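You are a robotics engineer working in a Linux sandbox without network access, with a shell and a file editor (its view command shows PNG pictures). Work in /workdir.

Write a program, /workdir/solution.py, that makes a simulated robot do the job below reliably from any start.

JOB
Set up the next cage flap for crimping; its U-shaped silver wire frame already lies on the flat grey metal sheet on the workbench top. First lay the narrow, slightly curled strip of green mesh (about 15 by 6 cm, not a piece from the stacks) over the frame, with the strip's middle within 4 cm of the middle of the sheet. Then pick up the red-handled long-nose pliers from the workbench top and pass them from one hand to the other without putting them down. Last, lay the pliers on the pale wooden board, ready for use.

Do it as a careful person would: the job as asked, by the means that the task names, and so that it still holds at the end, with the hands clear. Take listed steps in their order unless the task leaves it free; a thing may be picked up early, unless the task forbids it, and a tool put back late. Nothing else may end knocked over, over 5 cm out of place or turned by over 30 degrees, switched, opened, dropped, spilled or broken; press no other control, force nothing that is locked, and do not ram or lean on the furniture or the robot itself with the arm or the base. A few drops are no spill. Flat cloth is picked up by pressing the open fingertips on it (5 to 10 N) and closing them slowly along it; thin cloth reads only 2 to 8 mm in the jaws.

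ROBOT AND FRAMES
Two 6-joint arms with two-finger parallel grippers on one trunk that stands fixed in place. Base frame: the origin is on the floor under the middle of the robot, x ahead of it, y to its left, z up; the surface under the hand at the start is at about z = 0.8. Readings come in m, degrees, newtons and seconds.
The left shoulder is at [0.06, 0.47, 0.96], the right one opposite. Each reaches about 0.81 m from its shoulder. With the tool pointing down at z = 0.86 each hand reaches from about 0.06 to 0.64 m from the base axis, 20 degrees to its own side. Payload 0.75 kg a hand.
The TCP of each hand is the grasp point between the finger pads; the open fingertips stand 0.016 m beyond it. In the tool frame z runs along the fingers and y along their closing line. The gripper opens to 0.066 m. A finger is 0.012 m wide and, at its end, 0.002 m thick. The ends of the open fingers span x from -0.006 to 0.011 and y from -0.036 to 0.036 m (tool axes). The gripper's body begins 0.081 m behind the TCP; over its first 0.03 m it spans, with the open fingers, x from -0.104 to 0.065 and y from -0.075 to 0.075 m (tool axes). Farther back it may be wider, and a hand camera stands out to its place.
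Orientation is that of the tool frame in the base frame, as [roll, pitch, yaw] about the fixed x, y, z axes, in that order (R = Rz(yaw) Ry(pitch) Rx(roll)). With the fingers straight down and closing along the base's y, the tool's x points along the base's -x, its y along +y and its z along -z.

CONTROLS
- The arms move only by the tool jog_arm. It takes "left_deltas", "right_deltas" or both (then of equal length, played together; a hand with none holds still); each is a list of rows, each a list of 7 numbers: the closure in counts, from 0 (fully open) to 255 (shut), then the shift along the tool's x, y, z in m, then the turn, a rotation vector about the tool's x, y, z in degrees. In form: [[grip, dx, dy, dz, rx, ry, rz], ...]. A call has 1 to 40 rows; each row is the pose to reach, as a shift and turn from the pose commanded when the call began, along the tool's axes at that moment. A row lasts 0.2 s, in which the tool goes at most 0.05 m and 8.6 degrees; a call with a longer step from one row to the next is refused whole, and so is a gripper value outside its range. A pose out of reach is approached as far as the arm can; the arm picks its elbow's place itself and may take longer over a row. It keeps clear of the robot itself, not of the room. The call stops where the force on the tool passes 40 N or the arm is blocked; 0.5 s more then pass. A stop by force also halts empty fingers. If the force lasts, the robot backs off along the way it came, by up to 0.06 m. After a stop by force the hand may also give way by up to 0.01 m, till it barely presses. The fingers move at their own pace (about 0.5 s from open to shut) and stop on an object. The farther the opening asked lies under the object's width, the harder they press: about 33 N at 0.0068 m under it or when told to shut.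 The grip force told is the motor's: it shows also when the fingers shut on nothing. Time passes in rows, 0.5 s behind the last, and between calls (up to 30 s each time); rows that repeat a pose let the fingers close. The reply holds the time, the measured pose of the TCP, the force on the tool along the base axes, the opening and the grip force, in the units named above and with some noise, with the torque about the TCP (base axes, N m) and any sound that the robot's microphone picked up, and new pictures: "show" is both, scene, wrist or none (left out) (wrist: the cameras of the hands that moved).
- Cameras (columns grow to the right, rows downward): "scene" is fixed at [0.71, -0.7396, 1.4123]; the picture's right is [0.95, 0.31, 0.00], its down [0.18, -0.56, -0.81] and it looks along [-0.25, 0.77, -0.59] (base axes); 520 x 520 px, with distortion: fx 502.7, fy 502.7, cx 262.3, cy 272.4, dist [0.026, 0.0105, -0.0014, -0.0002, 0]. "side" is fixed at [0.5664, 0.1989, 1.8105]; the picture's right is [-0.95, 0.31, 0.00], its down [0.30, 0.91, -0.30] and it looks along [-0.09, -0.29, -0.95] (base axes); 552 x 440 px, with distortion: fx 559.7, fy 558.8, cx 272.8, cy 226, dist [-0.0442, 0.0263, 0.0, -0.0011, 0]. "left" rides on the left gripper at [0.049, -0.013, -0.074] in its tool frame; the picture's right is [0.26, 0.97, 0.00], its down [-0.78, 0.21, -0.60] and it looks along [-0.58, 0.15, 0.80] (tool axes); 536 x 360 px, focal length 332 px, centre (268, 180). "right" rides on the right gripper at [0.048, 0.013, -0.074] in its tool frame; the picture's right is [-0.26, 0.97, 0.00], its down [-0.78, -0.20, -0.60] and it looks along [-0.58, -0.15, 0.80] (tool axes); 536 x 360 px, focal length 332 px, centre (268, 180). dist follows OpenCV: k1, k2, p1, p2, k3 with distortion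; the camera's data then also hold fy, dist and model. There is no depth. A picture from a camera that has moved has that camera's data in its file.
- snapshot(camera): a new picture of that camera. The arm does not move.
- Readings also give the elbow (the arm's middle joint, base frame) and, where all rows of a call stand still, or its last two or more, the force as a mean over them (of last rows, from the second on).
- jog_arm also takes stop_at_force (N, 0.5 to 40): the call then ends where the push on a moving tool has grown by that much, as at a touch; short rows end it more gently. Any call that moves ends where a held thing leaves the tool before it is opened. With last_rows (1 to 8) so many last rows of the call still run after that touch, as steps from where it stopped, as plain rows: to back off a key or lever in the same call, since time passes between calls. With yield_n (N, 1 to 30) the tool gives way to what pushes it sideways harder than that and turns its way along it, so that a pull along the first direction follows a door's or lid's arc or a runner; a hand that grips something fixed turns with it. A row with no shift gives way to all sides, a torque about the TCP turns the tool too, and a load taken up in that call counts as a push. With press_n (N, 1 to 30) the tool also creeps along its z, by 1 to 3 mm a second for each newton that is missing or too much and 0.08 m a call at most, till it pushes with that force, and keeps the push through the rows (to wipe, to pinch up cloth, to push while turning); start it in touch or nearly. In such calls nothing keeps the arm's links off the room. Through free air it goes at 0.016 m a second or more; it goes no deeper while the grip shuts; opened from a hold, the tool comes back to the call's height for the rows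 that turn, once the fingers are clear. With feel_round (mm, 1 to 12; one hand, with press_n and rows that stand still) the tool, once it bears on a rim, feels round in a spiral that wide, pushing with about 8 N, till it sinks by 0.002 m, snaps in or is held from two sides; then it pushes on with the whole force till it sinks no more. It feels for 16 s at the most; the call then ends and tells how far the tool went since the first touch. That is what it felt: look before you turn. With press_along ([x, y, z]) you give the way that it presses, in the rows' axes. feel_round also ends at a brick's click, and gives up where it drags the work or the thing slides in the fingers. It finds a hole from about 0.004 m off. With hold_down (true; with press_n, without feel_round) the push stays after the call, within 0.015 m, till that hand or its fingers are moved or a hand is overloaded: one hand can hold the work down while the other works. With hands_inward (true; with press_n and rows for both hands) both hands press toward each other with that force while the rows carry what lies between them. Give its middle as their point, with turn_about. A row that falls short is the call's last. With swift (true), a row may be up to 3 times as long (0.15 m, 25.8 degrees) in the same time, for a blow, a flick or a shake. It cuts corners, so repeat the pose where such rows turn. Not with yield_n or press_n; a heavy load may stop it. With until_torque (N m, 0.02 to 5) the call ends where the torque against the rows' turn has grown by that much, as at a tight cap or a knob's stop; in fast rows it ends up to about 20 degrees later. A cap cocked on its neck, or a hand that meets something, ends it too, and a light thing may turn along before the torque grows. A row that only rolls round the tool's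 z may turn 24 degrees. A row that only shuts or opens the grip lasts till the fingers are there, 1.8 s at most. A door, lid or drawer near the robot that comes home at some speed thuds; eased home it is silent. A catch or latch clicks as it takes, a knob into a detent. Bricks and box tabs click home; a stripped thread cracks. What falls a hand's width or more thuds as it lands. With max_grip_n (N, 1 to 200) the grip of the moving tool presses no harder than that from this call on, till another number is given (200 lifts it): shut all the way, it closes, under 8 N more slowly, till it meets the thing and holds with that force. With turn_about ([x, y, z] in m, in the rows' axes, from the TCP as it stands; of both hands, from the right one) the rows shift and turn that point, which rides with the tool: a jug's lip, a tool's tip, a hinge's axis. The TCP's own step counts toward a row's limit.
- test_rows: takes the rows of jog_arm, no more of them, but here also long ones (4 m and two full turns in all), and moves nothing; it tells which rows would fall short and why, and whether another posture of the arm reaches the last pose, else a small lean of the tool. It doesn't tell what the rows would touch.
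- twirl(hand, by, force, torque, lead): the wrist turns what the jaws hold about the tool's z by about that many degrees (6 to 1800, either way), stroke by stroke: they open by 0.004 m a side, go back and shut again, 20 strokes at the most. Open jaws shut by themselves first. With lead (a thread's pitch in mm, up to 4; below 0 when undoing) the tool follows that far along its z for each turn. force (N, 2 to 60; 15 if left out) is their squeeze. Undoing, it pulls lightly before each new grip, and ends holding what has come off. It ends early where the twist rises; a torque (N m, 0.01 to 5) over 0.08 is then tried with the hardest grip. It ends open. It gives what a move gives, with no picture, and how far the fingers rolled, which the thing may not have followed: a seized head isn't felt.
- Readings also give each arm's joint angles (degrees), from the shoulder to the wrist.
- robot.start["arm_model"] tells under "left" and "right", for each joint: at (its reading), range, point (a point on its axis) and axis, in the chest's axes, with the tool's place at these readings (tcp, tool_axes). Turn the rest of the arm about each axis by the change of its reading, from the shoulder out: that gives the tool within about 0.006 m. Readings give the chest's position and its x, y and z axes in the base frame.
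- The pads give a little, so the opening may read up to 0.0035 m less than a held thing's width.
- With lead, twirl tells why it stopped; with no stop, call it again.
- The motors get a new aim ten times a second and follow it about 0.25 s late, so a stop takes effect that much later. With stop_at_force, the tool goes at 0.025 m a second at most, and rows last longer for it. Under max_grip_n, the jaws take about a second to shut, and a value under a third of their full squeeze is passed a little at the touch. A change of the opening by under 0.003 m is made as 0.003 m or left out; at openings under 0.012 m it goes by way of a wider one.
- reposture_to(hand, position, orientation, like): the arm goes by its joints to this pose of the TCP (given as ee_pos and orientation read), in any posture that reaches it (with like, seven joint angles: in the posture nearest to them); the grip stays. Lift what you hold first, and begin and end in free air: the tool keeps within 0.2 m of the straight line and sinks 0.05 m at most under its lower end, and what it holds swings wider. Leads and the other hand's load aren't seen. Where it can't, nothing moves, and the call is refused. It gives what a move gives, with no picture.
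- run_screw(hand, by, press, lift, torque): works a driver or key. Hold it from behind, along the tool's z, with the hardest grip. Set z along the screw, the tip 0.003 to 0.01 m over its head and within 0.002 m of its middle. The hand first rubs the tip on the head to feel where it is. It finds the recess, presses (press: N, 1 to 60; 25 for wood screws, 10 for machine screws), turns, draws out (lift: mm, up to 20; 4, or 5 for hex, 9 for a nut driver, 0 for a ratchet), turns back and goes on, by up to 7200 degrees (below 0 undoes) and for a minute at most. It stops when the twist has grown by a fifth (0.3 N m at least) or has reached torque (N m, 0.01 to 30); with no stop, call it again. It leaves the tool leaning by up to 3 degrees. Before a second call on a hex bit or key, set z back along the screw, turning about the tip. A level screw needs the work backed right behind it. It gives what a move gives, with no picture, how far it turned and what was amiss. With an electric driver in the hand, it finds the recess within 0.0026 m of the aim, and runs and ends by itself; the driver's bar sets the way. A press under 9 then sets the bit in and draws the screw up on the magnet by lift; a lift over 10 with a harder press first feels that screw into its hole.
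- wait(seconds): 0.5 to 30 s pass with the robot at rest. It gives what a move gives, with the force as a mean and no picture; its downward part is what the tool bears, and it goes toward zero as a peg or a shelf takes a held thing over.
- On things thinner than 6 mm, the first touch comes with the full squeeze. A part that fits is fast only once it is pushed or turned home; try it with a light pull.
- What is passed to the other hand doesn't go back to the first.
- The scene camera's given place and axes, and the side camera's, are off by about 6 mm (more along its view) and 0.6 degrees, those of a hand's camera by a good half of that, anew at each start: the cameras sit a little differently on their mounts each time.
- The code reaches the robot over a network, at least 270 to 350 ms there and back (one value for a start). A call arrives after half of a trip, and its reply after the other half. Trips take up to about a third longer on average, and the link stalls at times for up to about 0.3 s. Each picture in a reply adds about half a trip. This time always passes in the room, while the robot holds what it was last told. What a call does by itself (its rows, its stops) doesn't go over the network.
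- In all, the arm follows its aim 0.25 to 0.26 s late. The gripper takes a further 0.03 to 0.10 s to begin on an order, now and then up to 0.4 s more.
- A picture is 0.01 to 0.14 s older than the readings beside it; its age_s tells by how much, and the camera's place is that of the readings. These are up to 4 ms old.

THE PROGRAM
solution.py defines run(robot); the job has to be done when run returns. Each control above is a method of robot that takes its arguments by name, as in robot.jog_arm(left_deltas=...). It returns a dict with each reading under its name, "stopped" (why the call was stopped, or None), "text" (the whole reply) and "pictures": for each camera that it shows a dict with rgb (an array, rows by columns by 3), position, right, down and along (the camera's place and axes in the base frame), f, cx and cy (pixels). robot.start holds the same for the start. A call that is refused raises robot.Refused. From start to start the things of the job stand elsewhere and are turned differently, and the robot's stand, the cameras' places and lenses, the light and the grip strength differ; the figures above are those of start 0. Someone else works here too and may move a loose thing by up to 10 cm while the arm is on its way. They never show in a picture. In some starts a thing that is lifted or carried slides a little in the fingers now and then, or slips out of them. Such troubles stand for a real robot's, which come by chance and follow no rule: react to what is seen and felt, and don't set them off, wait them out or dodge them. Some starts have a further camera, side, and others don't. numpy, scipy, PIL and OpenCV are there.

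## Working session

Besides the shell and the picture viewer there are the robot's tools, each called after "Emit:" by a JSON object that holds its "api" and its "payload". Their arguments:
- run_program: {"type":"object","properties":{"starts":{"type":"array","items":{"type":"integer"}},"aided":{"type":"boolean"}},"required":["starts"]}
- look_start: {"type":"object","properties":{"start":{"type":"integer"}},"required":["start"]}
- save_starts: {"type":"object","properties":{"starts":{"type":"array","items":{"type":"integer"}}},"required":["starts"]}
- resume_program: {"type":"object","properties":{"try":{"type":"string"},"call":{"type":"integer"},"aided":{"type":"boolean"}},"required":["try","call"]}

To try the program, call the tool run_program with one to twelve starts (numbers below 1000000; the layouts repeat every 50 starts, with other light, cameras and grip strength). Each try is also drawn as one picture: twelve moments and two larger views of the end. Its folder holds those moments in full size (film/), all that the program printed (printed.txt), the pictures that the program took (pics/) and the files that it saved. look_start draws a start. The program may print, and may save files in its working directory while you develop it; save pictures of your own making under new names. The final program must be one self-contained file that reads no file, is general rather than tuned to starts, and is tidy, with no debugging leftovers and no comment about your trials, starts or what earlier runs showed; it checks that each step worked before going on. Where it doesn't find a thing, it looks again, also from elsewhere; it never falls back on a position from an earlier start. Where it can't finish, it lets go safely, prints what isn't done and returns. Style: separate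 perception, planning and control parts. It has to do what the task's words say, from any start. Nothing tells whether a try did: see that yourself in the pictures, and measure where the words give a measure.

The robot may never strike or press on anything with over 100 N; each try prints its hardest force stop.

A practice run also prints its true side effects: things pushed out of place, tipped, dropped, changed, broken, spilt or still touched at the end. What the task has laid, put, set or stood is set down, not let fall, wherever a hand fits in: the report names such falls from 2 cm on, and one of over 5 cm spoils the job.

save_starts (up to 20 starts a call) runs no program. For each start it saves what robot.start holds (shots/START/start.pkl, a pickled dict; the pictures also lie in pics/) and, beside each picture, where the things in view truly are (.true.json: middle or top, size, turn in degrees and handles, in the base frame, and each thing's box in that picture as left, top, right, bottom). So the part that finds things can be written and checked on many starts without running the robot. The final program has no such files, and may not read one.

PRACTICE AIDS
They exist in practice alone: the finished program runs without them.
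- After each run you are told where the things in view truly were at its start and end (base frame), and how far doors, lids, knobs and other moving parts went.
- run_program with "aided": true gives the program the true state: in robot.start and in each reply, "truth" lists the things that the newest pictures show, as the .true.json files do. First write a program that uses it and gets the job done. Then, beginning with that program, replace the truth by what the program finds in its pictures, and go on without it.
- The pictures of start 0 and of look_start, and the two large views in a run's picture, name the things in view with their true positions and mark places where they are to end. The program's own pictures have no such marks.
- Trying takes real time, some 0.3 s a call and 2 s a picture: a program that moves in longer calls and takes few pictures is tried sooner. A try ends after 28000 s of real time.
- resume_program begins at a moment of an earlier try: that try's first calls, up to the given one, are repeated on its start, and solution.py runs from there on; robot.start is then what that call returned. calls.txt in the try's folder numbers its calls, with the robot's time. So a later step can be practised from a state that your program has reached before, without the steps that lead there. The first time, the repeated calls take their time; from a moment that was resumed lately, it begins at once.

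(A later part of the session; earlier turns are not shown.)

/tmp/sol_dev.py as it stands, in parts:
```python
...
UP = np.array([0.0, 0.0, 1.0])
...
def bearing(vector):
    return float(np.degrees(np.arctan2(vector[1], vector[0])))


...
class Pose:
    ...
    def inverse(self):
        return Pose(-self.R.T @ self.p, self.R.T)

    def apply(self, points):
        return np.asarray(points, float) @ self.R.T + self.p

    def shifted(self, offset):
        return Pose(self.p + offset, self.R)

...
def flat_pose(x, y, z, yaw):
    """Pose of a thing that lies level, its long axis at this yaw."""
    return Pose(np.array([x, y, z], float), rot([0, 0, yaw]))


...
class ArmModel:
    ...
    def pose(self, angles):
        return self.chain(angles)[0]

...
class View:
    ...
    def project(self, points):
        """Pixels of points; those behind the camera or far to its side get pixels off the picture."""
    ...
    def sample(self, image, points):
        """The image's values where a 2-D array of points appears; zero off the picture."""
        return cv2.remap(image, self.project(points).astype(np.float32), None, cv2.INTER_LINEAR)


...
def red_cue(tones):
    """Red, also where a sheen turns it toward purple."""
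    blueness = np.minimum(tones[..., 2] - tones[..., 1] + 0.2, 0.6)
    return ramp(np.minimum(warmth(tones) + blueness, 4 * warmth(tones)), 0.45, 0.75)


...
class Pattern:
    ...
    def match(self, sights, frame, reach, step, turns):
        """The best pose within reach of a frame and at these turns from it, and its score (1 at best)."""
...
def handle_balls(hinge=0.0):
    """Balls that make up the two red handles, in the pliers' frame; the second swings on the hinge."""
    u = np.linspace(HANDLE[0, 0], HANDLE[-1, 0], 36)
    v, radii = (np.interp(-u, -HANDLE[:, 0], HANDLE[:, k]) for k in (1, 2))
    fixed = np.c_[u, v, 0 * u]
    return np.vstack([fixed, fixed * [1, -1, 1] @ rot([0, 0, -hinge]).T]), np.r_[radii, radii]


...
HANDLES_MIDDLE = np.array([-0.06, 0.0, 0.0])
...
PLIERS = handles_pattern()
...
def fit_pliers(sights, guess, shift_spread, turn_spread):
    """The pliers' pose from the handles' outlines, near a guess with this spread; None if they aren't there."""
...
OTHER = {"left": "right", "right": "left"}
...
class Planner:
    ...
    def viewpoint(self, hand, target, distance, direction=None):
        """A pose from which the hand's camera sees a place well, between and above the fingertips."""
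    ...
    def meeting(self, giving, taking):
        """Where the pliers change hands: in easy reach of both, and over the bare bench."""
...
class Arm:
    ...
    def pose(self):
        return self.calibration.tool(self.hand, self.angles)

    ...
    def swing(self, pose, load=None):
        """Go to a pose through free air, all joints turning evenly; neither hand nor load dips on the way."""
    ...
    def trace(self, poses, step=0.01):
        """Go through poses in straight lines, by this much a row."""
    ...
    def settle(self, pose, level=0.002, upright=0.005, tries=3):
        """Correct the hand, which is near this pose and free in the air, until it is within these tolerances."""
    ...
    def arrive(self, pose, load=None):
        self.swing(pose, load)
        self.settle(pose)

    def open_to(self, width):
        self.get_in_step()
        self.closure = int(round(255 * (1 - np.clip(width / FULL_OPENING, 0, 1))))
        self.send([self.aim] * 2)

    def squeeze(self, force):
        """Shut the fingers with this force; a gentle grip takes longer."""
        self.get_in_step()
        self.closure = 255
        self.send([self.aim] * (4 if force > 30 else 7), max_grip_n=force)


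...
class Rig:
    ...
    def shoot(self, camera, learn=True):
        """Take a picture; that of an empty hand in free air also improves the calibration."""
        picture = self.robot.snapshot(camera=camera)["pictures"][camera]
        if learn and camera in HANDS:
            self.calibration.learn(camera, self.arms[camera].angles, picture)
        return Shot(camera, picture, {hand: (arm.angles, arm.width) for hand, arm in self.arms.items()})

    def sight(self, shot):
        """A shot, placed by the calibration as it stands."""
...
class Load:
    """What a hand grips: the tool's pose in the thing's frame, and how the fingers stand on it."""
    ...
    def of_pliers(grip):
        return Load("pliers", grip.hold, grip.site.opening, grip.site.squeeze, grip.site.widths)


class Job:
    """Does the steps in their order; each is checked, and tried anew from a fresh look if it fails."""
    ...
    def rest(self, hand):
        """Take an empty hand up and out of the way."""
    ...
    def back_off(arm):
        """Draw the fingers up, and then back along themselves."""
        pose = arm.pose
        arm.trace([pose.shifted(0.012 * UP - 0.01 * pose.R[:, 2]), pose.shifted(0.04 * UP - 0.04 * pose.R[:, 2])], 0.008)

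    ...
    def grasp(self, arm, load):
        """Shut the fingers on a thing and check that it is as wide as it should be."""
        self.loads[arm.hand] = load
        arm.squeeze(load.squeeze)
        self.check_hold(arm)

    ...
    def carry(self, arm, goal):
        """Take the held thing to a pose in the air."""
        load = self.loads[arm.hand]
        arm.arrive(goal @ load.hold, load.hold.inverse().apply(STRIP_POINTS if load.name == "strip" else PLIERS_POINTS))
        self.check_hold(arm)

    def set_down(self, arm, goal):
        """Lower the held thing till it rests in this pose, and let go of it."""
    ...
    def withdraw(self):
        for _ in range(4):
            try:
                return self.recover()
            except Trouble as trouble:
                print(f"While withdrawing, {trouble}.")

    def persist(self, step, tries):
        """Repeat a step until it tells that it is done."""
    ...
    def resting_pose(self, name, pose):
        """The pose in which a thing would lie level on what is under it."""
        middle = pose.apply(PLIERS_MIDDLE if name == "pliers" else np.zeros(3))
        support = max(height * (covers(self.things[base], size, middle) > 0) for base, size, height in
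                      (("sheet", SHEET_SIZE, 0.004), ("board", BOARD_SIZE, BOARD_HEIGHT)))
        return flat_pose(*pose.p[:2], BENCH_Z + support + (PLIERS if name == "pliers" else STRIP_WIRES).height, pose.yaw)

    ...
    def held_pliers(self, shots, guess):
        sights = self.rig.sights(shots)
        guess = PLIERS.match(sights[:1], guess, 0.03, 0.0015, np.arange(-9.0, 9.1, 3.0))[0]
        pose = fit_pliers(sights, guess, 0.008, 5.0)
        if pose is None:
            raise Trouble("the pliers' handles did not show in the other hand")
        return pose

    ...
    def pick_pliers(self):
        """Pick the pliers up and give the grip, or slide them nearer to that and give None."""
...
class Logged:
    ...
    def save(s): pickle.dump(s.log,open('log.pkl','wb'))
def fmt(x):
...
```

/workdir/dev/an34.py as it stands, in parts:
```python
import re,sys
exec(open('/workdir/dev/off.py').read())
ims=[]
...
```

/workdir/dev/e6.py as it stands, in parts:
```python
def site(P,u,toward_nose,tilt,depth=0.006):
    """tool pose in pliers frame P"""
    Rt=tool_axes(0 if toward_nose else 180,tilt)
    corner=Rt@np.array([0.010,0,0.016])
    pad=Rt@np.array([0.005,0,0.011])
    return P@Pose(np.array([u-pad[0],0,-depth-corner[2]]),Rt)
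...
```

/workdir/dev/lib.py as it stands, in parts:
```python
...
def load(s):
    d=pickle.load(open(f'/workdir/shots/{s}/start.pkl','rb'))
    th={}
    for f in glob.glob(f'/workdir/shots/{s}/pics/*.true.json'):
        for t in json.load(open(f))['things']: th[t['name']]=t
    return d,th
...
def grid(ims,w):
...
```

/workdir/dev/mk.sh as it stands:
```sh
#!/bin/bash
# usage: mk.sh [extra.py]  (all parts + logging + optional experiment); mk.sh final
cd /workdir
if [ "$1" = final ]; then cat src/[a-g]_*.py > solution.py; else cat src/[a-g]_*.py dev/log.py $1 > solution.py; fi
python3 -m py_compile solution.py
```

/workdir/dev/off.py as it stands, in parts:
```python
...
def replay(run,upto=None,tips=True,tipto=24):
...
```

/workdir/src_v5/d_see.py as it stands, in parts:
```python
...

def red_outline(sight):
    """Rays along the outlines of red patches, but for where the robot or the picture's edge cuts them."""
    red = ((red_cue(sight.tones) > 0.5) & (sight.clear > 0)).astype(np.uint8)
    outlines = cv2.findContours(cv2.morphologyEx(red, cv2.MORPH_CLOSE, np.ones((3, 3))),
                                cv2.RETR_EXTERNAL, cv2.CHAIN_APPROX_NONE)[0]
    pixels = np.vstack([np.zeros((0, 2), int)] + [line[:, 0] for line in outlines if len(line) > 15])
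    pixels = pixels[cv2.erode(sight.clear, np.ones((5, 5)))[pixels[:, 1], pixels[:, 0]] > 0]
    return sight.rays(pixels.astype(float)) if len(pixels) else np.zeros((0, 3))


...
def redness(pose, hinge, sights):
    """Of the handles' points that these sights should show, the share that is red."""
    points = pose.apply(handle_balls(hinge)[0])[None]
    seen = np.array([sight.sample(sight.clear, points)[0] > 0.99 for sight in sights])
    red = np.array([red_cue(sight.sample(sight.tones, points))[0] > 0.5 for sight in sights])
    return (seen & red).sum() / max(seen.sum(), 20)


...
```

View /workdir/m1.png

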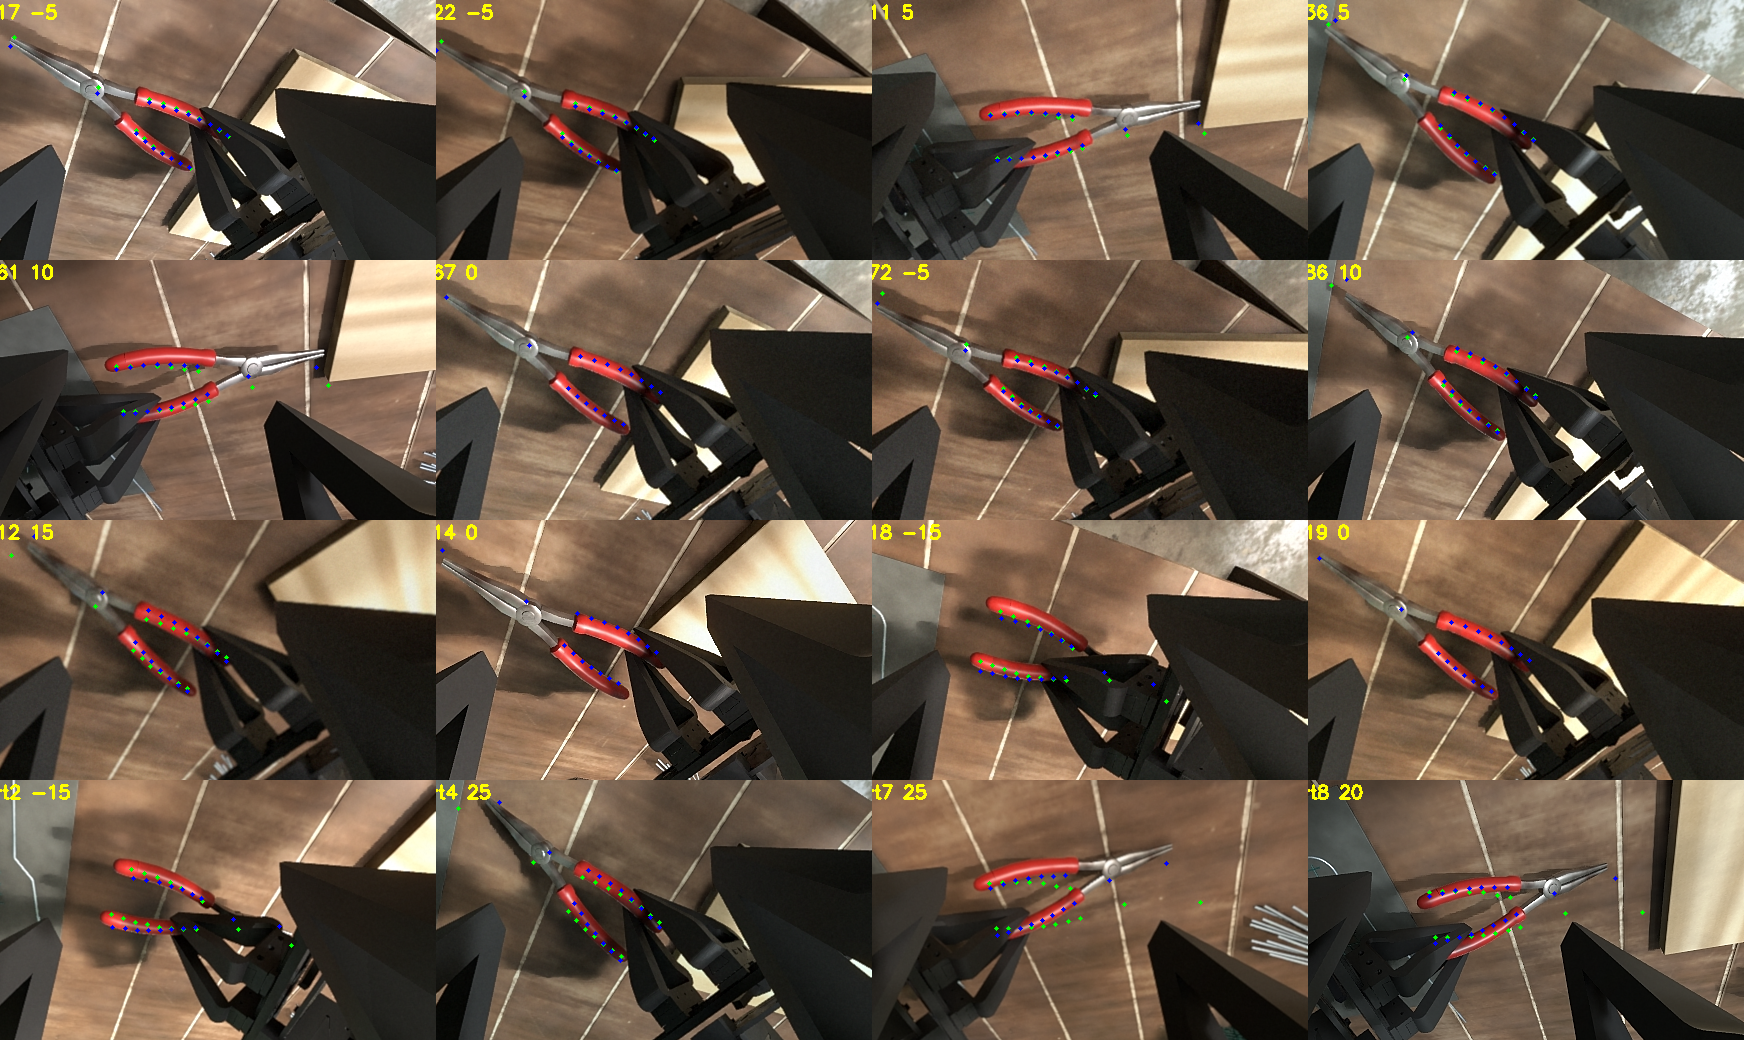

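```bash
cd /workdir && cat > dev/an35.py <<'E'
import pickle,glob,sys,numpy as np
np.set_printoptions(suppress=True,precision=1,linewidth=200)
for d in sorted(sum((glob.glob('runs/'+a) for a in sys.argv[1:]),[])):
    log=pickle.load(open(d+'/log.pkl','rb'))
    I=[i for i,(n,kw,r) in enumerate(log) if kw.get('max_grip_n')==200 and r['left_width']<0.02 and r['right_width']<0.02]
    for i in I:
        h='left' if 'left_deltas' in log[i][1] else 'right'; o='left' if h=='right' else 'right'
        print(d[5:],i,h,'F',log[i][2][h+'_finger_force'],log[i][2][o+'_finger_force'],'w',[round(log[k][2][h+'_width']*1e3,1) for k in range(i,i+9) if 'left_width' in log[k][2]],
          'taker dp',(np.array(log[i][2][h+'_ee_pos'])-log[i-1][2][h+'_ee_pos'])*1e3,'giver dp',(np.array(log[i][2][o+'_ee_pos'])-log[i-1][2][o+'_ee_pos'])*1e3,'after',(np.array(log[i+2][2][h+'_ee_pos'])-log[i][2][h+'_ee_pos'])*1e3)
E
python3 dev/an35.py '048*' '047*' '045*' '040*' '03[0-9]*'; python3 - <<'E'
import json
for t in json.load(open('/workdir/shots/7/pics/000_scene.true.json'))['things']:
    if 'pliers' in t['name']: print(t)
E
```

```text
033_start1 74 left F 29.2 29.4 w [10.4, 10.3, 10.3, 10.3, 10.3, 10.3, 10.3] taker dp [ 0.9 -0.5  0.2] giver dp [ 0.3 -0.2  0.1] after [ 0.  -0.4 -2. ]
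033_start5 68 left F 31.8 32.0 w [10.0, 10.0, 10.0, 10.0, 10.0, 10.0, 10.0] taker dp [ 1.2  0.  -0.2] giver dp [-0.1 -0.1  0.4] after [-0.2 -0.6 -1.4]
034_start10 73 left F 22.1 21.8 w [10.2, 10.2, 10.2, 10.2, 10.2, 10.2] taker dp [1.2 0.  0.3] giver dp [ 0.  -0.1 -0.1] after [-0.3 -0.4 -1. ]
034_start16 76 left F 21.2 20.4 w [10.8, 10.4, 10.4, 10.4, 10.4, 10.4, 10.4] taker dp [ 0.6 -0.6  0. ] giver dp [ 0.5 -0.5 -0.1] after [ 0.  -0.9 -0.3]
034_start3 75 right F 32.8 32.7 w [9.9, 9.9, 9.9, 9.9, 9.9, 9.9, 9.9] taker dp [-0.8  1.6 -0.9] giver dp [2.4 1.3 0.1] after [ 0.4  0.2 -0.5]
034_start6 74 right F 33.2 32.9 w [10.9, 10.5, 10.5, 10.5, 10.5, 10.5, 10.5] taker dp [ 2.3 -0.4  0.3] giver dp [-0.9 -0.2  0.5] after [-1.6  1.8 -1. ]
035_start13 91 left F 26.7 26.0 w [10.3, 10.2, 10.2, 10.2, 10.2, 10.1, 10.0] taker dp [ 0.5 -1.1 -0.7] giver dp [ 0.2 -0.3 -0.2] after [ 0.  -0.7 -0.5]
035_start39 89 right F 32.3 31.7 w [10.7, 10.4, 10.4, 10.4, 10.4, 10.4, 10.4] taker dp [1.9 0.4 0.7] giver dp [0.8 0.7 0.4] after [-0.8  0.8 -0.3]
035_start9 94 right F 32.9 32.6 w [10.4, 10.1, 10.1, 10.1, 10.1, 10.1, 10.1] taker dp [ 0.4 -0.1  0.9] giver dp [0.3 0.1 0.8] after [0.5 0.6 1.5]
039_start11 130 right F 33.1 32.8 w [10.4, 10.2, 10.2, 10.2, 10.2, 10.3, 10.3, 10.3, 10.3] taker dp [ 0.8  0.2 -0.2] giver dp [-0.2  0.  -0.4] after [ 0.2  0.5 -0.5]
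039_start22 126 left F 19.6 20.0 w [10.3, 0.0, 0.0, 0.0, 0.0, 0.0, 0.0, 26.0, 26.0] taker dp [ 0.5 -0.4 -0.1] giver dp [ 0.1 -0.4 -0.3] after [-0.5  0.   0. ]
039_start36 152 left F 32.9 33.0 w [10.6, 10.4, 10.4, 10.4, 10.4, 10.3, 10.3, 10.3] taker dp [ 0.5 -0.5 -0.2] giver dp [ 0.2 -0.3 -0.3] after [ 0.2 -0.6 -1.1]
040_start17 126 left F 22.1 22.1 w [10.9, 10.6, 10.6, 10.6, 10.6, 10.6, 10.6] taker dp [ 0.9 -0.3 -0.6] giver dp [ 0.5 -0.5 -0.3] after [ 0.  -0.7 -0.9]
040_start22 115 left F 20.1 19.6 w [11.2, 10.7, 10.7, 10.7, 10.7, 10.7, 10.7] taker dp [-0.7 -1.   0.7] giver dp [ 2.5 -1.4 -0.4] after [ 0.9 -0.7 -1. ]
045_start11 150 right F 33.4 32.8 w [10.2, 9.8, 9.8, 9.8, 9.8, 9.8, 9.8] taker dp [0.3 0.3 0.1] giver dp [0.2 0.2 0.2] after [0.1 0.8 0. ]
045_start36 129 left F 32.6 32.9 w [10.3, 10.3, 10.3, 10.3, 10.3, 10.3, 10.3] taker dp [ 0.6 -0.7  0.1] giver dp [ 0.6 -0.5  0.3] after [ 0.1 -0.4 -1.3]
047_start61 126 right F 30.0 30.2 w [10.4, 10.4, 10.4, 10.4, 10.4, 10.4, 10.4] taker dp [ 1.4 -0.3  0.1] giver dp [-0.6 -0.2  0.3] after [-0.9  1.6 -0.3]
047_start67 109 left F 33.2 32.8 w [10.7, 10.4, 10.4, 10.4, 10.4, 10.4, 10.4] taker dp [ 0.4 -1.   0.3] giver dp [ 0.7 -0.4  0. ] after [ 0.4 -0.4 -1.3]
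047_start72 109 left F 33.4 32.6 w [11.0, 10.4, 10.4, 10.4, 10.4, 10.2, 10.2] taker dp [-1.3 -1.  -1.6] giver dp [ 2.2 -1.2 -0.5] after [ 0.6 -0.7 -0.5]
047_start86 135 left F 30.8 30.9 w [10.4, 10.4, 10.4, 10.4, 10.4, 10.4, 10.4] taker dp [ 0.6 -0.4 -0.2] giver dp [ 0.3 -0.2 -0.2] after [ 0.3 -0.7 -1. ]
048_start12 80 left F 27.4 27.1 w [10.2, 10.2, 10.2, 10.2, 10.2, 10.2, 10.2] taker dp [ 1.3 -0.5  0.4] giver dp [-0.5  0.1  0.2] after [-0.3 -0.6 -0.7]
048_start14 97 left F 32.9 32.7 w [10.1, 10.1, 10.1, 10.1, 10.1, 10.1, 10.1] taker dp [ 1.6 -0.5 -0.3] giver dp [-1.   0.3  0.3] after [-0.6 -0.6 -0.9]
048_start18 99 left F 33.1 32.9 w [10.1, 9.9, 9.9, 9.9, 9.9, 9.9, 9.9] taker dp [-1.9 -2.3  0.8] giver dp [-0.1 -0.1  0.2] after [-1.5 -1.4 -1.2]
048_start19 92 left F 31.4 30.7 w [10.6, 10.6, 10.6, 10.6, 10.6, 10.6, 10.6] taker dp [ 0.5 -0.5  0.2] giver dp [-0.3 -0.1  0.2] after [-0.3 -0.9 -0.4]
048_start2 74 left F 33.0 32.7 w [10.1, 10.1, 10.1, 10.1, 10.1, 10.1, 10.1] taker dp [ 0.7 -0.8  0.3] giver dp [ 0.5 -0.2  0.4] after [ 0.  -0.6 -1.3]
048_start4 76 left F 29.8 29.5 w [10.6, 10.6, 10.6, 10.6, 10.6, 10.6, 10.6] taker dp [ 0.  -0.3  0.1] giver dp [ 0.4 -0.3  0.2] after [ 0.1 -0.6 -1.2]
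048_start7 88 right F 20.5 20.9 w [10.7, 10.7, 10.7, 10.7, 10.7, 10.7, 10.7] taker dp [0.3 0.1 0. ] giver dp [-0.1  0.1  0.4] after [-0.6  0.4 -2.2]
048_start8 112 right F 20.8 21.1 w [9.9, 9.2, 9.2, 9.2, 9.2, 9.2, 9.2] taker dp [0.2 0.9 0.3] giver dp [0.9 0.  0.5] after [ 0.3  0.3 -0.6]
{'name': 'long-nose pliers', 'centre': [0.658, 0.063, 0.807], 'size': [0.152, 0.034, 0.014], 'yaw': 99.0, 'tilt': 0, 'foot_top_z': [0.799, 0.815], 'box': [50, 380, 122, 443]}
{'name': 'long-nose pliers handle', 'centre': [0.638, 0.038, 0.807], 'moves': 'turns', 'axis': [0.0, 0.01, -1.0], 'pivot': [0.645, 0.085, 0.807], 'now': 0.0, 'shut_open': [0.0, 30.0], 'box': [75, 365, 121, 444]}
```

```bash
cd /workdir && cat > dev/e30.py <<'E'

VARIANTS=[(0,0.007,0),(0,0.003,0),(0.004,0.007,0),(0.004,0.003,0),(0,0.0,0),(0.007,0.007,0),(0,0.007,-5),(0.003,0.005,4)]
def tilt_now(job,hand):
    r=job.rig.robot.snapshot(camera=hand)
    t=[t for t in r['truth'] if t['name']=='long-nose pliers']
    return t[0]['tilt'] if t else None
def one(self,du,depth,dd):
        giving=None
        while giving is None: giving = self.pick_pliers()
        planner = self.planner()
        taking = planner.taking(giving)[1]
        giver, taker = self.arms[giving.hand], self.arms[taking.hand]
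        self.carry(giver, planner.meeting(giving, taking))
        self.resting.discard(taker.hand)
        hold=replace(taking,site=replace(taking.site,u=taking.site.u+du,v=taking.site.v+max(du-0.002,0)*0.1),skew=dd).hold
        pliers = giver.pose @ giving.hold.inverse()
        aslant = bearing((pliers @ taking.hold).R[:, 2]) * 0.4
        taker.swing(planner.viewpoint(taker.hand, pliers.apply(HANDLES_MIDDLE), 0.24, aslant))
        shots = [self.rig.shoot(taker.hand)]
        tool = self.held_pliers(shots, pliers) @ hold
        taker.arrive(tool.shifted(-0.045 * tool.R[:, 2]))
        shots.append(self.rig.shoot(taker.hand))
        t0=tilt_now(self,taker.hand)
        P=self.held_pliers(shots, pliers)
        tool = (P @ hold).shifted(-depth * UP)
        taker.open_to(taking.site.opening)
        taker.trace([tool.shifted(-0.024 * tool.R[:, 2])], 0.005)
        taker.settle(tool.shifted(-0.024 * tool.R[:, 2]), 0.0015, 0.002)
        taker.trace([tool], 0.004)
        taker.settle(tool, 0.0025, 0.0025, 1)
        err=P.R.T@(taker.pose.p-tool.p)*1e3
        self.rig.shoot(taker.hand,False)
        self.grasp(taker, Load.of_pliers(taking)); w0=taker.width; F=self.rig.reply[taker.hand+'_finger_force']
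        t1=tilt_now(self,taker.hand)
        giver.open_to(giving.site.opening); t2=tilt_now(self,taker.hand)
        del self.loads[giver.hand]; self.back_off(giver); t3=tilt_now(self,taker.hand)
        self.rest(giver.hand); t4=tilt_now(self,taker.hand)
        print(f'{du} {depth} {dd} | {fmt(giving)} F{F:.0f} err {err} w {w0*1e3:.1f} {taker.width*1e3:.1f} tilt',t0,t1,t2,t3,t4)
        self.set_down(taker,self.resting_pose('pliers',P))
def _run(robot):
    job=Job(robot)
    job.persist(job.survey,2)
    job.persist(job.find_frame,3)
    job.persist(job.move_strip,4)
    for v in VARIANTS:
        try: one(job,*v)
        except Trouble as e: print(v,e); job.withdraw(); job.second_hand=None
    job.withdraw()
E
dev/mk.sh dev/e30.py
```

```text
(no output)
```

Emit:
{"api": "run_program", "payload": {"starts": [7,8], "aided": true}}

```text
start 7: the program ran to its end; ended at 728 s after 362 calls; force stops 0; side effects: none; picture: runs/052_start7/film.png
truly, at the start (base frame, m): curled fifteen by six centimetre mesh panel middle [0.337, 0.01, 0.806], turned 7.0 degrees; zinc sheet middle [0.46, -0.18, 0.801], turned -90.0 degrees; long-nose pliers middle [0.658, 0.063, 0.807], turned 99.0 degrees; cage base board middle [0.396, 0.228, 0.807], turned 78.0 degrees; wire frame middle [0.501, -0.159, 0.803], turned -90.0 degrees; long-nose pliers handle middle [0.638, 0.038, 0.807], turned to 0.0 degrees (shut 0.0, open 30.0); water bottle middle [0.639, -0.381, 0.899], turned -70.0 degrees
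truly, at the end (base frame, m): curled fifteen by six centimetre mesh panel middle [0.446, -0.173, 0.81], turned 2.0 degrees; zinc sheet middle [0.46, -0.18, 0.801], turned -90.0 degrees; long-nose pliers middle [0.475, 0.1, 0.807], turned 78.0 degrees; cage base board middle [0.395, 0.228, 0.807], turned 78.0 degrees; wire frame middle [0.502, -0.159, 0.803], turned -90.0 degrees; water bottle middle [0.639, -0.381, 0.899], turned -70.0 degrees
truly, parts that move: long-nose pliers handle turns from 0 (shut) to 30 (open) degrees: 0 at the start, 0 to 0.8 on the way, -0 at the end; row of wire ends turns from 0 (shut) to 100 (open) degrees: -0 at the start, -0 to -0 on the way, -0 at the end; row of wire ends turns from 0 (shut) to 100 (open) degrees: 0 at the start, 0 to 0 on the way, 0 at the end; row of wire ends turns from 0 (shut) to 100 (open) degrees: -0 at the start, -0 to -0 on the way, -0 at the end; row of wire tips turns from 0 (shut) to 120 (open) degrees: -0 at the start, -0 to -0 on the way, -0 at the end; row of wire tips turns from 0 (shut) to 120 (open) degrees: -0 at the start, -0 to -0 on the way, -0 at the end; row of wire ends turns from 0 (shut) to 100 (open) degrees: -0 at the start, -0 to -0 on the way, -0 at the end; row of wire tips turns from 0 (shut) to 120 (open) degrees: -0 at the start, -0 to -0 on the way, -0 at the end
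0 0.007 0 | [l NECK t44 k0.0] F21 err [-1.  -0.8 -0.5] w 10.7 10.7 tilt 2 2 26 26 26
0 0.003 0 | [l NECK t44 k0.0] F21 err [ 0.6 -0.9 -0.4] w 10.7 10.7 tilt 1 1 1 1 1
0.004 0.007 0 | [l NECK t44 k0.0] F21 err [-0.2  0.2 -0.6] w 10.7 10.4 tilt 1 1 1 1 1
0.004 0.003 0 | [l NECK t44 k0.0] F22 err [ 0.  -0.7 -0.3] w 10.7 10.7 tilt 1 2 2 2 2
0 0.0 0 | [l NECK t44 k0.0] F21 err [ 0.5 -0.3  0. ] w 11.0 10.7 tilt 1 1 3 3 4
0.007 0.007 0 | [l NECK t44 k0.0] F21 err [ 0.1 -0.3  0. ] w 10.7 10.4 tilt 1 1 1 1 0
0 0.007 -5 | [l NECK t44 k0.0] F21 err [-1.   1.8 -0.6] w 9.9 9.6 tilt 1 1 9 9 9
0.003 0.005 4 | [l NECK t44 k0.0] F21 err [-0.1 -1.5 -0.7] w 11.6 10.7 tilt 1 1 15 15 15

start 8: the program ran to its end; ended at 730 s after 339 calls; force stops 0; side effects: nose pliers went back to the first hand; picture: runs/052_start8/film.png
truly, at the start (base frame, m): curled fifteen by six centimetre mesh panel middle [0.292, -0.018, 0.807], turned 171.0 degrees; zinc sheet middle [0.41, -0.18, 0.801], turned -90.0 degrees; long-nose pliers middle [0.718, 0.076, 0.807], turned -177.0 degrees; cage base board middle [0.38, 0.2, 0.807], turned 0.0 degrees; wire frame middle [0.451, -0.159, 0.803], turned -90.0 degrees; bottle cap middle [0.589, -0.381, 0.995], turned -70.0 degrees; water bottle middle [0.589, -0.381, 0.899], turned -70.0 degrees; finished mesh flap middle [0.598, 0.344, 0.822], turned 138.0 degrees; finished mesh flap middle [0.597, 0.352, 0.829], turned 138.0 degrees; finished mesh flap middle [0.601, 0.346, 0.825], turned 137.0 degrees; finished mesh flap middle [0.602, 0.354, 0.836], turned 139.0 degrees; finished mesh flap middle [0.597, 0.356, 0.832], turned 134.0 degrees; finished mesh flap middle [0.594, 0.343, 0.812], turned 136.0 degrees; finished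 mesh flap middle [0.59, 0.349, 0.815], turned 135.0 degrees; finished mesh flap middle [0.592, 0.345, 0.808], turned 137.0 degrees; finished mesh flap middle [0.591, 0.361, 0.819], turned 131.0 degrees
truly, at the end (base frame, m): curled fifteen by six centimetre mesh panel middle [0.404, -0.17, 0.81], turned -1.0 degrees; zinc sheet middle [0.41, -0.18, 0.801], turned -90.0 degrees; long-nose pliers middle [0.395, 0.022, 0.807], turned 78.0 degrees; cage base board middle [0.38, 0.2, 0.807], turned 0.0 degrees; bottle cap middle [0.589, -0.381, 0.995], turned -70.0 degrees; wire frame middle [0.451, -0.159, 0.803], turned -90.0 degrees; water bottle middle [0.589, -0.381, 0.899], turned -70.0 degrees
truly, parts that move: long-nose pliers handle turns from 0 (shut) to 30 (open) degrees: 0 at the start, 0 to 0.9 on the way, 0.4 at the end; row of wire ends turns from 0 (shut) to 100 (open) degrees: -0 at the start, -0 to -0 on the way, -0 at the end; row of wire tips turns from 0 (shut) to 120 (open) degrees: -0 at the start, -0 to -0 on the way, -0 at the end; row of wire ends turns from 0 (shut) to 100 (open) degrees: -0 at the start, -0 to -0 on the way, -0 at the end; row of wire tips turns from 0 (shut) to 120 (open) degrees: -0 at the start, -0 to -0 on the way, -0 at the end; row of wire tips turns from 0 (shut) to 120 (open) degrees: -0 at the start, -0 to -0 on the way, -0 at the end; row of wire ends turns from 0 (shut) to 100 (open) degrees: -0 at the start, -0 to -0 on the way, -0 at the end; row of wire ends turns from 0 (shut) to 100 (open) degrees: 0 at the start, 0 to 0 on the way, 0 at the end
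(0, 0.007, 0) the pliers' handles did not show in the other hand
0 0.003 0 | [l NECK t44 k0.0] F21 err [ 0.6 -0.2 -0.2] w 11.0 10.6 tilt 1 1 4 4 4
0.004 0.007 0 | [l NECK t44 k0.0] F21 err [-0.2 -0.3  0.8] w 10.8 10.8 tilt 1 1 1 1 1
0.004 0.003 0 | [l NECK t44 k0.0] F21 err [-0.7  0.4 -0.7] w 10.8 10.6 tilt 1 1 3 3 4
0 0.0 0 | [l NECK t44 k0.0] F21 err [0.  1.4 0.6] w 10.8 10.8 tilt 1 1 16 16 16
(0.007, 0.007, 0) the pliers' handles did not show in the other hand
0 0.007 -5 | [l NECK t44 k0.0] F21 err [ 0.7 -0.2 -2.9] w 8.5 8.5 tilt 1 1 2 2 2
0.003 0.005 4 | [l NECK t44 k0.0] F21 err [ 0.4  2.  -0.1] w 11.5 10.8 tilt 1 1 19 19 19
```

```bash
cd /workdir && cat > dev/an36.py <<'E'
exec(open('/workdir/dev/off.py').read())
log,C,V,th=replay('048_start8',upto=83)
v=[v for v in V if v.i==83][0]
G=flat_pose(0.4,0.05,0.859,76)
g,s=PLIERS.match([v],G,0.03,0.0015,np.arange(-9.0,9.1,3.0)); print(g.p*1e3,g.yaw,s)
print(fit_pliers([v],g,0.008,5.0))
im=v.rgb.copy()
for q,c in((G,(0,255,0)),(g,(0,0,255))):
    for p in v.project(q.apply(handle_balls()[0][::3])): cv2.circle(im,tuple(p.round().astype(int)),1,c,-1)
lib.save('/workdir/m1.png',lib.grid([im,(red_cue(v.tones)*255).astype(np.uint8),(v.clear*255).astype(np.uint8)],3))
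E
python3 dev/an36.py
```

```text
[389.1  49.6 859. ] 76.0 0.630424976348877
None
```

View /workdir/m1.png

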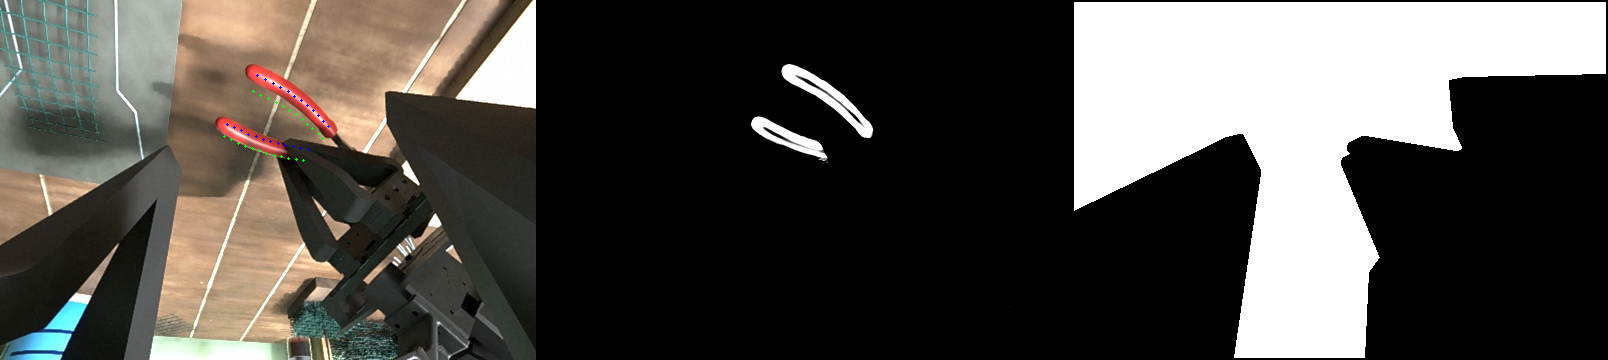

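```bash
cd /workdir && cat > dev/an37.py <<'E'
import pickle,glob,sys,numpy as np
sys.path.insert(0,'dev'); import lib,cv2
ims=[]
for d in sorted(glob.glob('runs/'+sys.argv[1])):
    log=pickle.load(open(d+'/log.pkl','rb'))
    I=[i for i,(n,kw,r) in enumerate(log) if kw.get('max_grip_n')==200 and r['left_width']<0.02 and r['right_width']<0.02]
    for i in I:
        S=[k for k in range(i,i+12) if k<len(log) and log[k][0]=='snapshot'][:4]
        T=[[t for t in log[k][2]['truth'] if t['name']=='long-nose pliers'] for k in S]
        print(d[5:],i,S,[(t[0]['centre'][2],t[0]['foot_top_z'][0],t[0]['tilt']) for t in T if t])
        if len(ims)<16:
          for k in (S[0],S[2]):
            im=list(log[k][2]['pictures'].values())[0]['rgb'].copy(); cv2.putText(im,f'{k}',(5,28),0,1,(255,255,0),2); ims.append(cv2.resize(im,None,fx=0.7,fy=0.7))
lib.save('m1.png',lib.grid(ims,4))
E
python3 dev/an37.py '052*'
```

```text
052_start7 92 [93, 95, 97, 100] [(0.862, 0.853, 2), (0.837, 0.798, 26), (0.837, 0.798, 26), (0.836, 0.797, 26)]
052_start7 129 [130, 132, 134, 137] [(0.852, 0.843, 1), (0.849, 0.841, 1), (0.848, 0.84, 1), (0.847, 0.839, 1)]
052_start7 165 [166, 168, 170, 173] [(0.853, 0.844, 1), (0.852, 0.843, 1), (0.851, 0.842, 1), (0.849, 0.841, 1)]
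052_start7 203 [204, 206, 208, 211] [(0.865, 0.857, 2), (0.864, 0.855, 2), (0.863, 0.855, 2), (0.862, 0.854, 2)]
052_start7 239 [240, 242, 244, 247] [(0.857, 0.849, 1), (0.852, 0.841, 3), (0.851, 0.84, 3), (0.849, 0.838, 4)]
052_start7 275 [276, 278, 280, 283] [(0.855, 0.847, 1), (0.852, 0.844, 1), (0.852, 0.844, 1), (0.851, 0.843, 0)]
052_start7 311 [312, 314, 316, 319] [(0.86, 0.852, 1), (0.851, 0.832, 9), (0.85, 0.831, 9), (0.849, 0.829, 9)]
052_start7 347 [348, 350, 352, 355] [(0.853, 0.844, 1), (0.839, 0.814, 15), (0.838, 0.812, 15), (0.836, 0.81, 15)]
052_start8 115 [116, 118, 120, 123] [(0.859, 0.851, 1), (0.856, 0.846, 4), (0.855, 0.845, 4), (0.854, 0.844, 4)]
052_start8 151 [152, 154, 156, 159] [(0.854, 0.846, 1), (0.854, 0.846, 1), (0.853, 0.845, 1), (0.851, 0.844, 1)]
052_start8 189 [190, 192, 194, 197] [(0.847, 0.838, 1), (0.843, 0.833, 3), (0.843, 0.832, 3), (0.841, 0.83, 4)]
052_start8 226 [227, 229, 231, 234] [(0.854, 0.845, 1), (0.84, 0.813, 16), (0.839, 0.813, 16), (0.838, 0.812, 16)]
052_start8 285 [286, 288, 290, 293] [(0.863, 0.855, 1), (0.863, 0.855, 2), (0.864, 0.855, 2), (0.865, 0.856, 2)]
052_start8 324 [325, 327, 329, 332] [(0.854, 0.846, 1), (0.838, 0.808, 19), (0.838, 0.808, 19), (0.837, 0.807, 19)]
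```

View /workdir/m1.png

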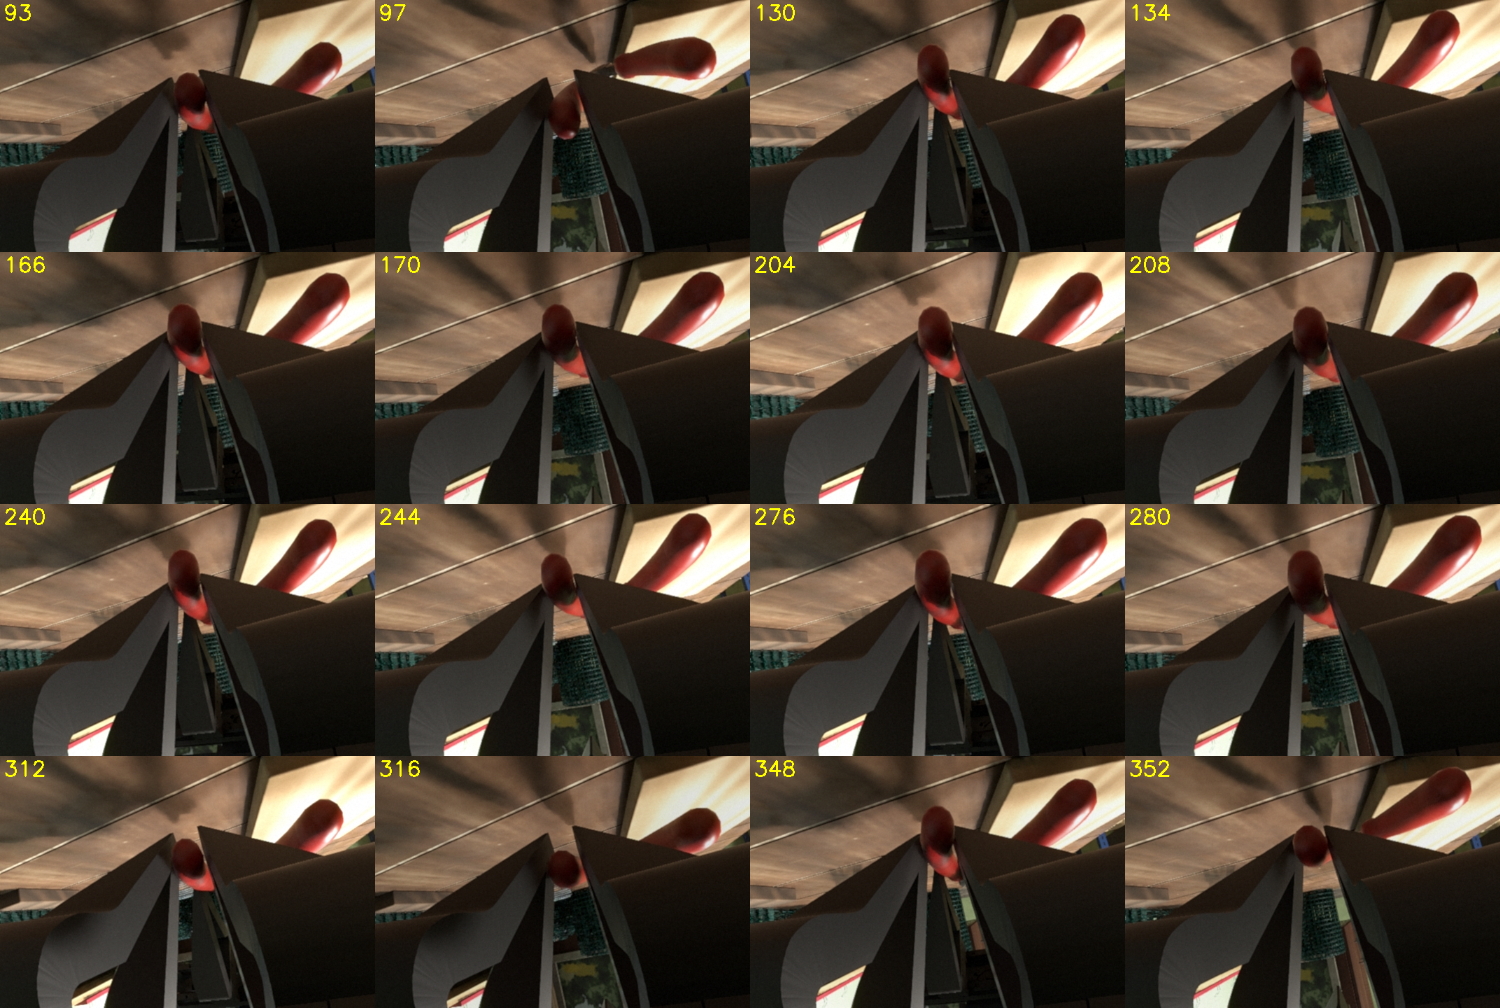

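```bash
cd /workdir && python3 - <<'E'
import re
s=open('src/d_see.py').read()
s=s.replace('''def red_outline(sight):
    """Rays along the outlines of red patches, but for where the robot or the picture's edge cuts them."""
    red = ((red_cue(sight.tones) > 0.5) & (sight.clear > 0)).astype(np.uint8)
    outlines = cv2.findContours(cv2.morphologyEx(red, cv2.MORPH_CLOSE, np.ones((3, 3))),
                                cv2.RETR_EXTERNAL, cv2.CHAIN_APPROX_NONE)[0]
    pixels = np.vstack([np.zeros((0, 2), int)] + [line[:, 0] for line in outlines if len(line) > 15])
''','''def red_contours(sight):
    red = ((red_cue(sight.tones) > 0.5) & (sight.clear > 0)).astype(np.uint8)
    contours = cv2.findContours(cv2.morphologyEx(red, cv2.MORPH_CLOSE, np.ones((3, 3))),
                                cv2.RETR_EXTERNAL, cv2.CHAIN_APPROX_NONE)[0]
    return [line for line in contours if len(line) > 15]


def red_patches(sight):
    """A mask of what is red, together with the sheen that it encloses."""
    return cv2.drawContours(np.zeros_like(sight.clear), red_contours(sight), -1, 1.0, cv2.FILLED)


def red_outline(sight):
    """Rays along the outlines of red patches, but for where the robot or the picture's edge cuts them."""
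    pixels = np.vstack([np.zeros((0, 2), int)] + [line[:, 0] for line in red_contours(sight)])
''')
s=s.replace('''    red = np.array([red_cue(sight.sample(sight.tones, points))[0] > 0.5 for sight in sights])''','''    red = np.array([sight.sample(red_patches(sight), points)[0] > 0.5 for sight in sights])''')
open('src/d_see.py','w').write(s)
s=open('dev/e30.py').read()
s=re.sub(r'VARIANTS=.*','VARIANTS=[(0.006,0.007,-2,0),(0.006,0.007,4,0),(0.006,0.007,4,1),(0.006,0.007,-8,0),(0.006,0.007,-8,1),(0.006,0.012,-2,1),(0.006,0.002,-2,1),(0.0,0.009,0,1),None,(0,0.007,0,0),(-0.004,0.007,0,0),(-0.004,0.007,6,1),(-0.004,0.007,-6,1),(-0.004,0.011,0,1)]',s)
s=s.replace('def one(self,du,depth,dd):','def one(self,du,depth,dd,ease):').replace("v=taking.site.v+max(du-0.002,0)*0.1","v=taking.site.v+(max(du-0.002,0)*0.05 if du>0 else du*0.25)")
s=s.replace("        giver.open_to(giving.site.opening); t2","        if ease: giver.squeeze(4); t1=(t1,tilt_now(self,taker.hand),round(taker.width*1e3,1),round(giver.width*1e3,1),self.rig.reply[giver.hand+'_finger_force'])\n        giver.open_to(giving.site.opening); t2")
s=s.replace("{dd} |","{dd} {ease} |").replace("        try: one(job,*v)","        if v is None: job.first_hand=OTHER[job.first_hand]; continue\n        try: one(job,*v)")
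s=s.replace("; t3=tilt_now(self,taker.hand)","; t3=''")
open('dev/e30.py','w').write(s)
E
python3 dev/an36.py; dev/mk.sh dev/e30.py
```

```text
[389.1  49.6 859. ] 76.0 0.630424976348877
Pose(p=array([0.4, 0. , 0.9]), R=array([[ 0.3, -1. , -0.1],
       [ 1. ,  0.3, -0. ],
       [ 0. , -0.1,  1. ]]))
```

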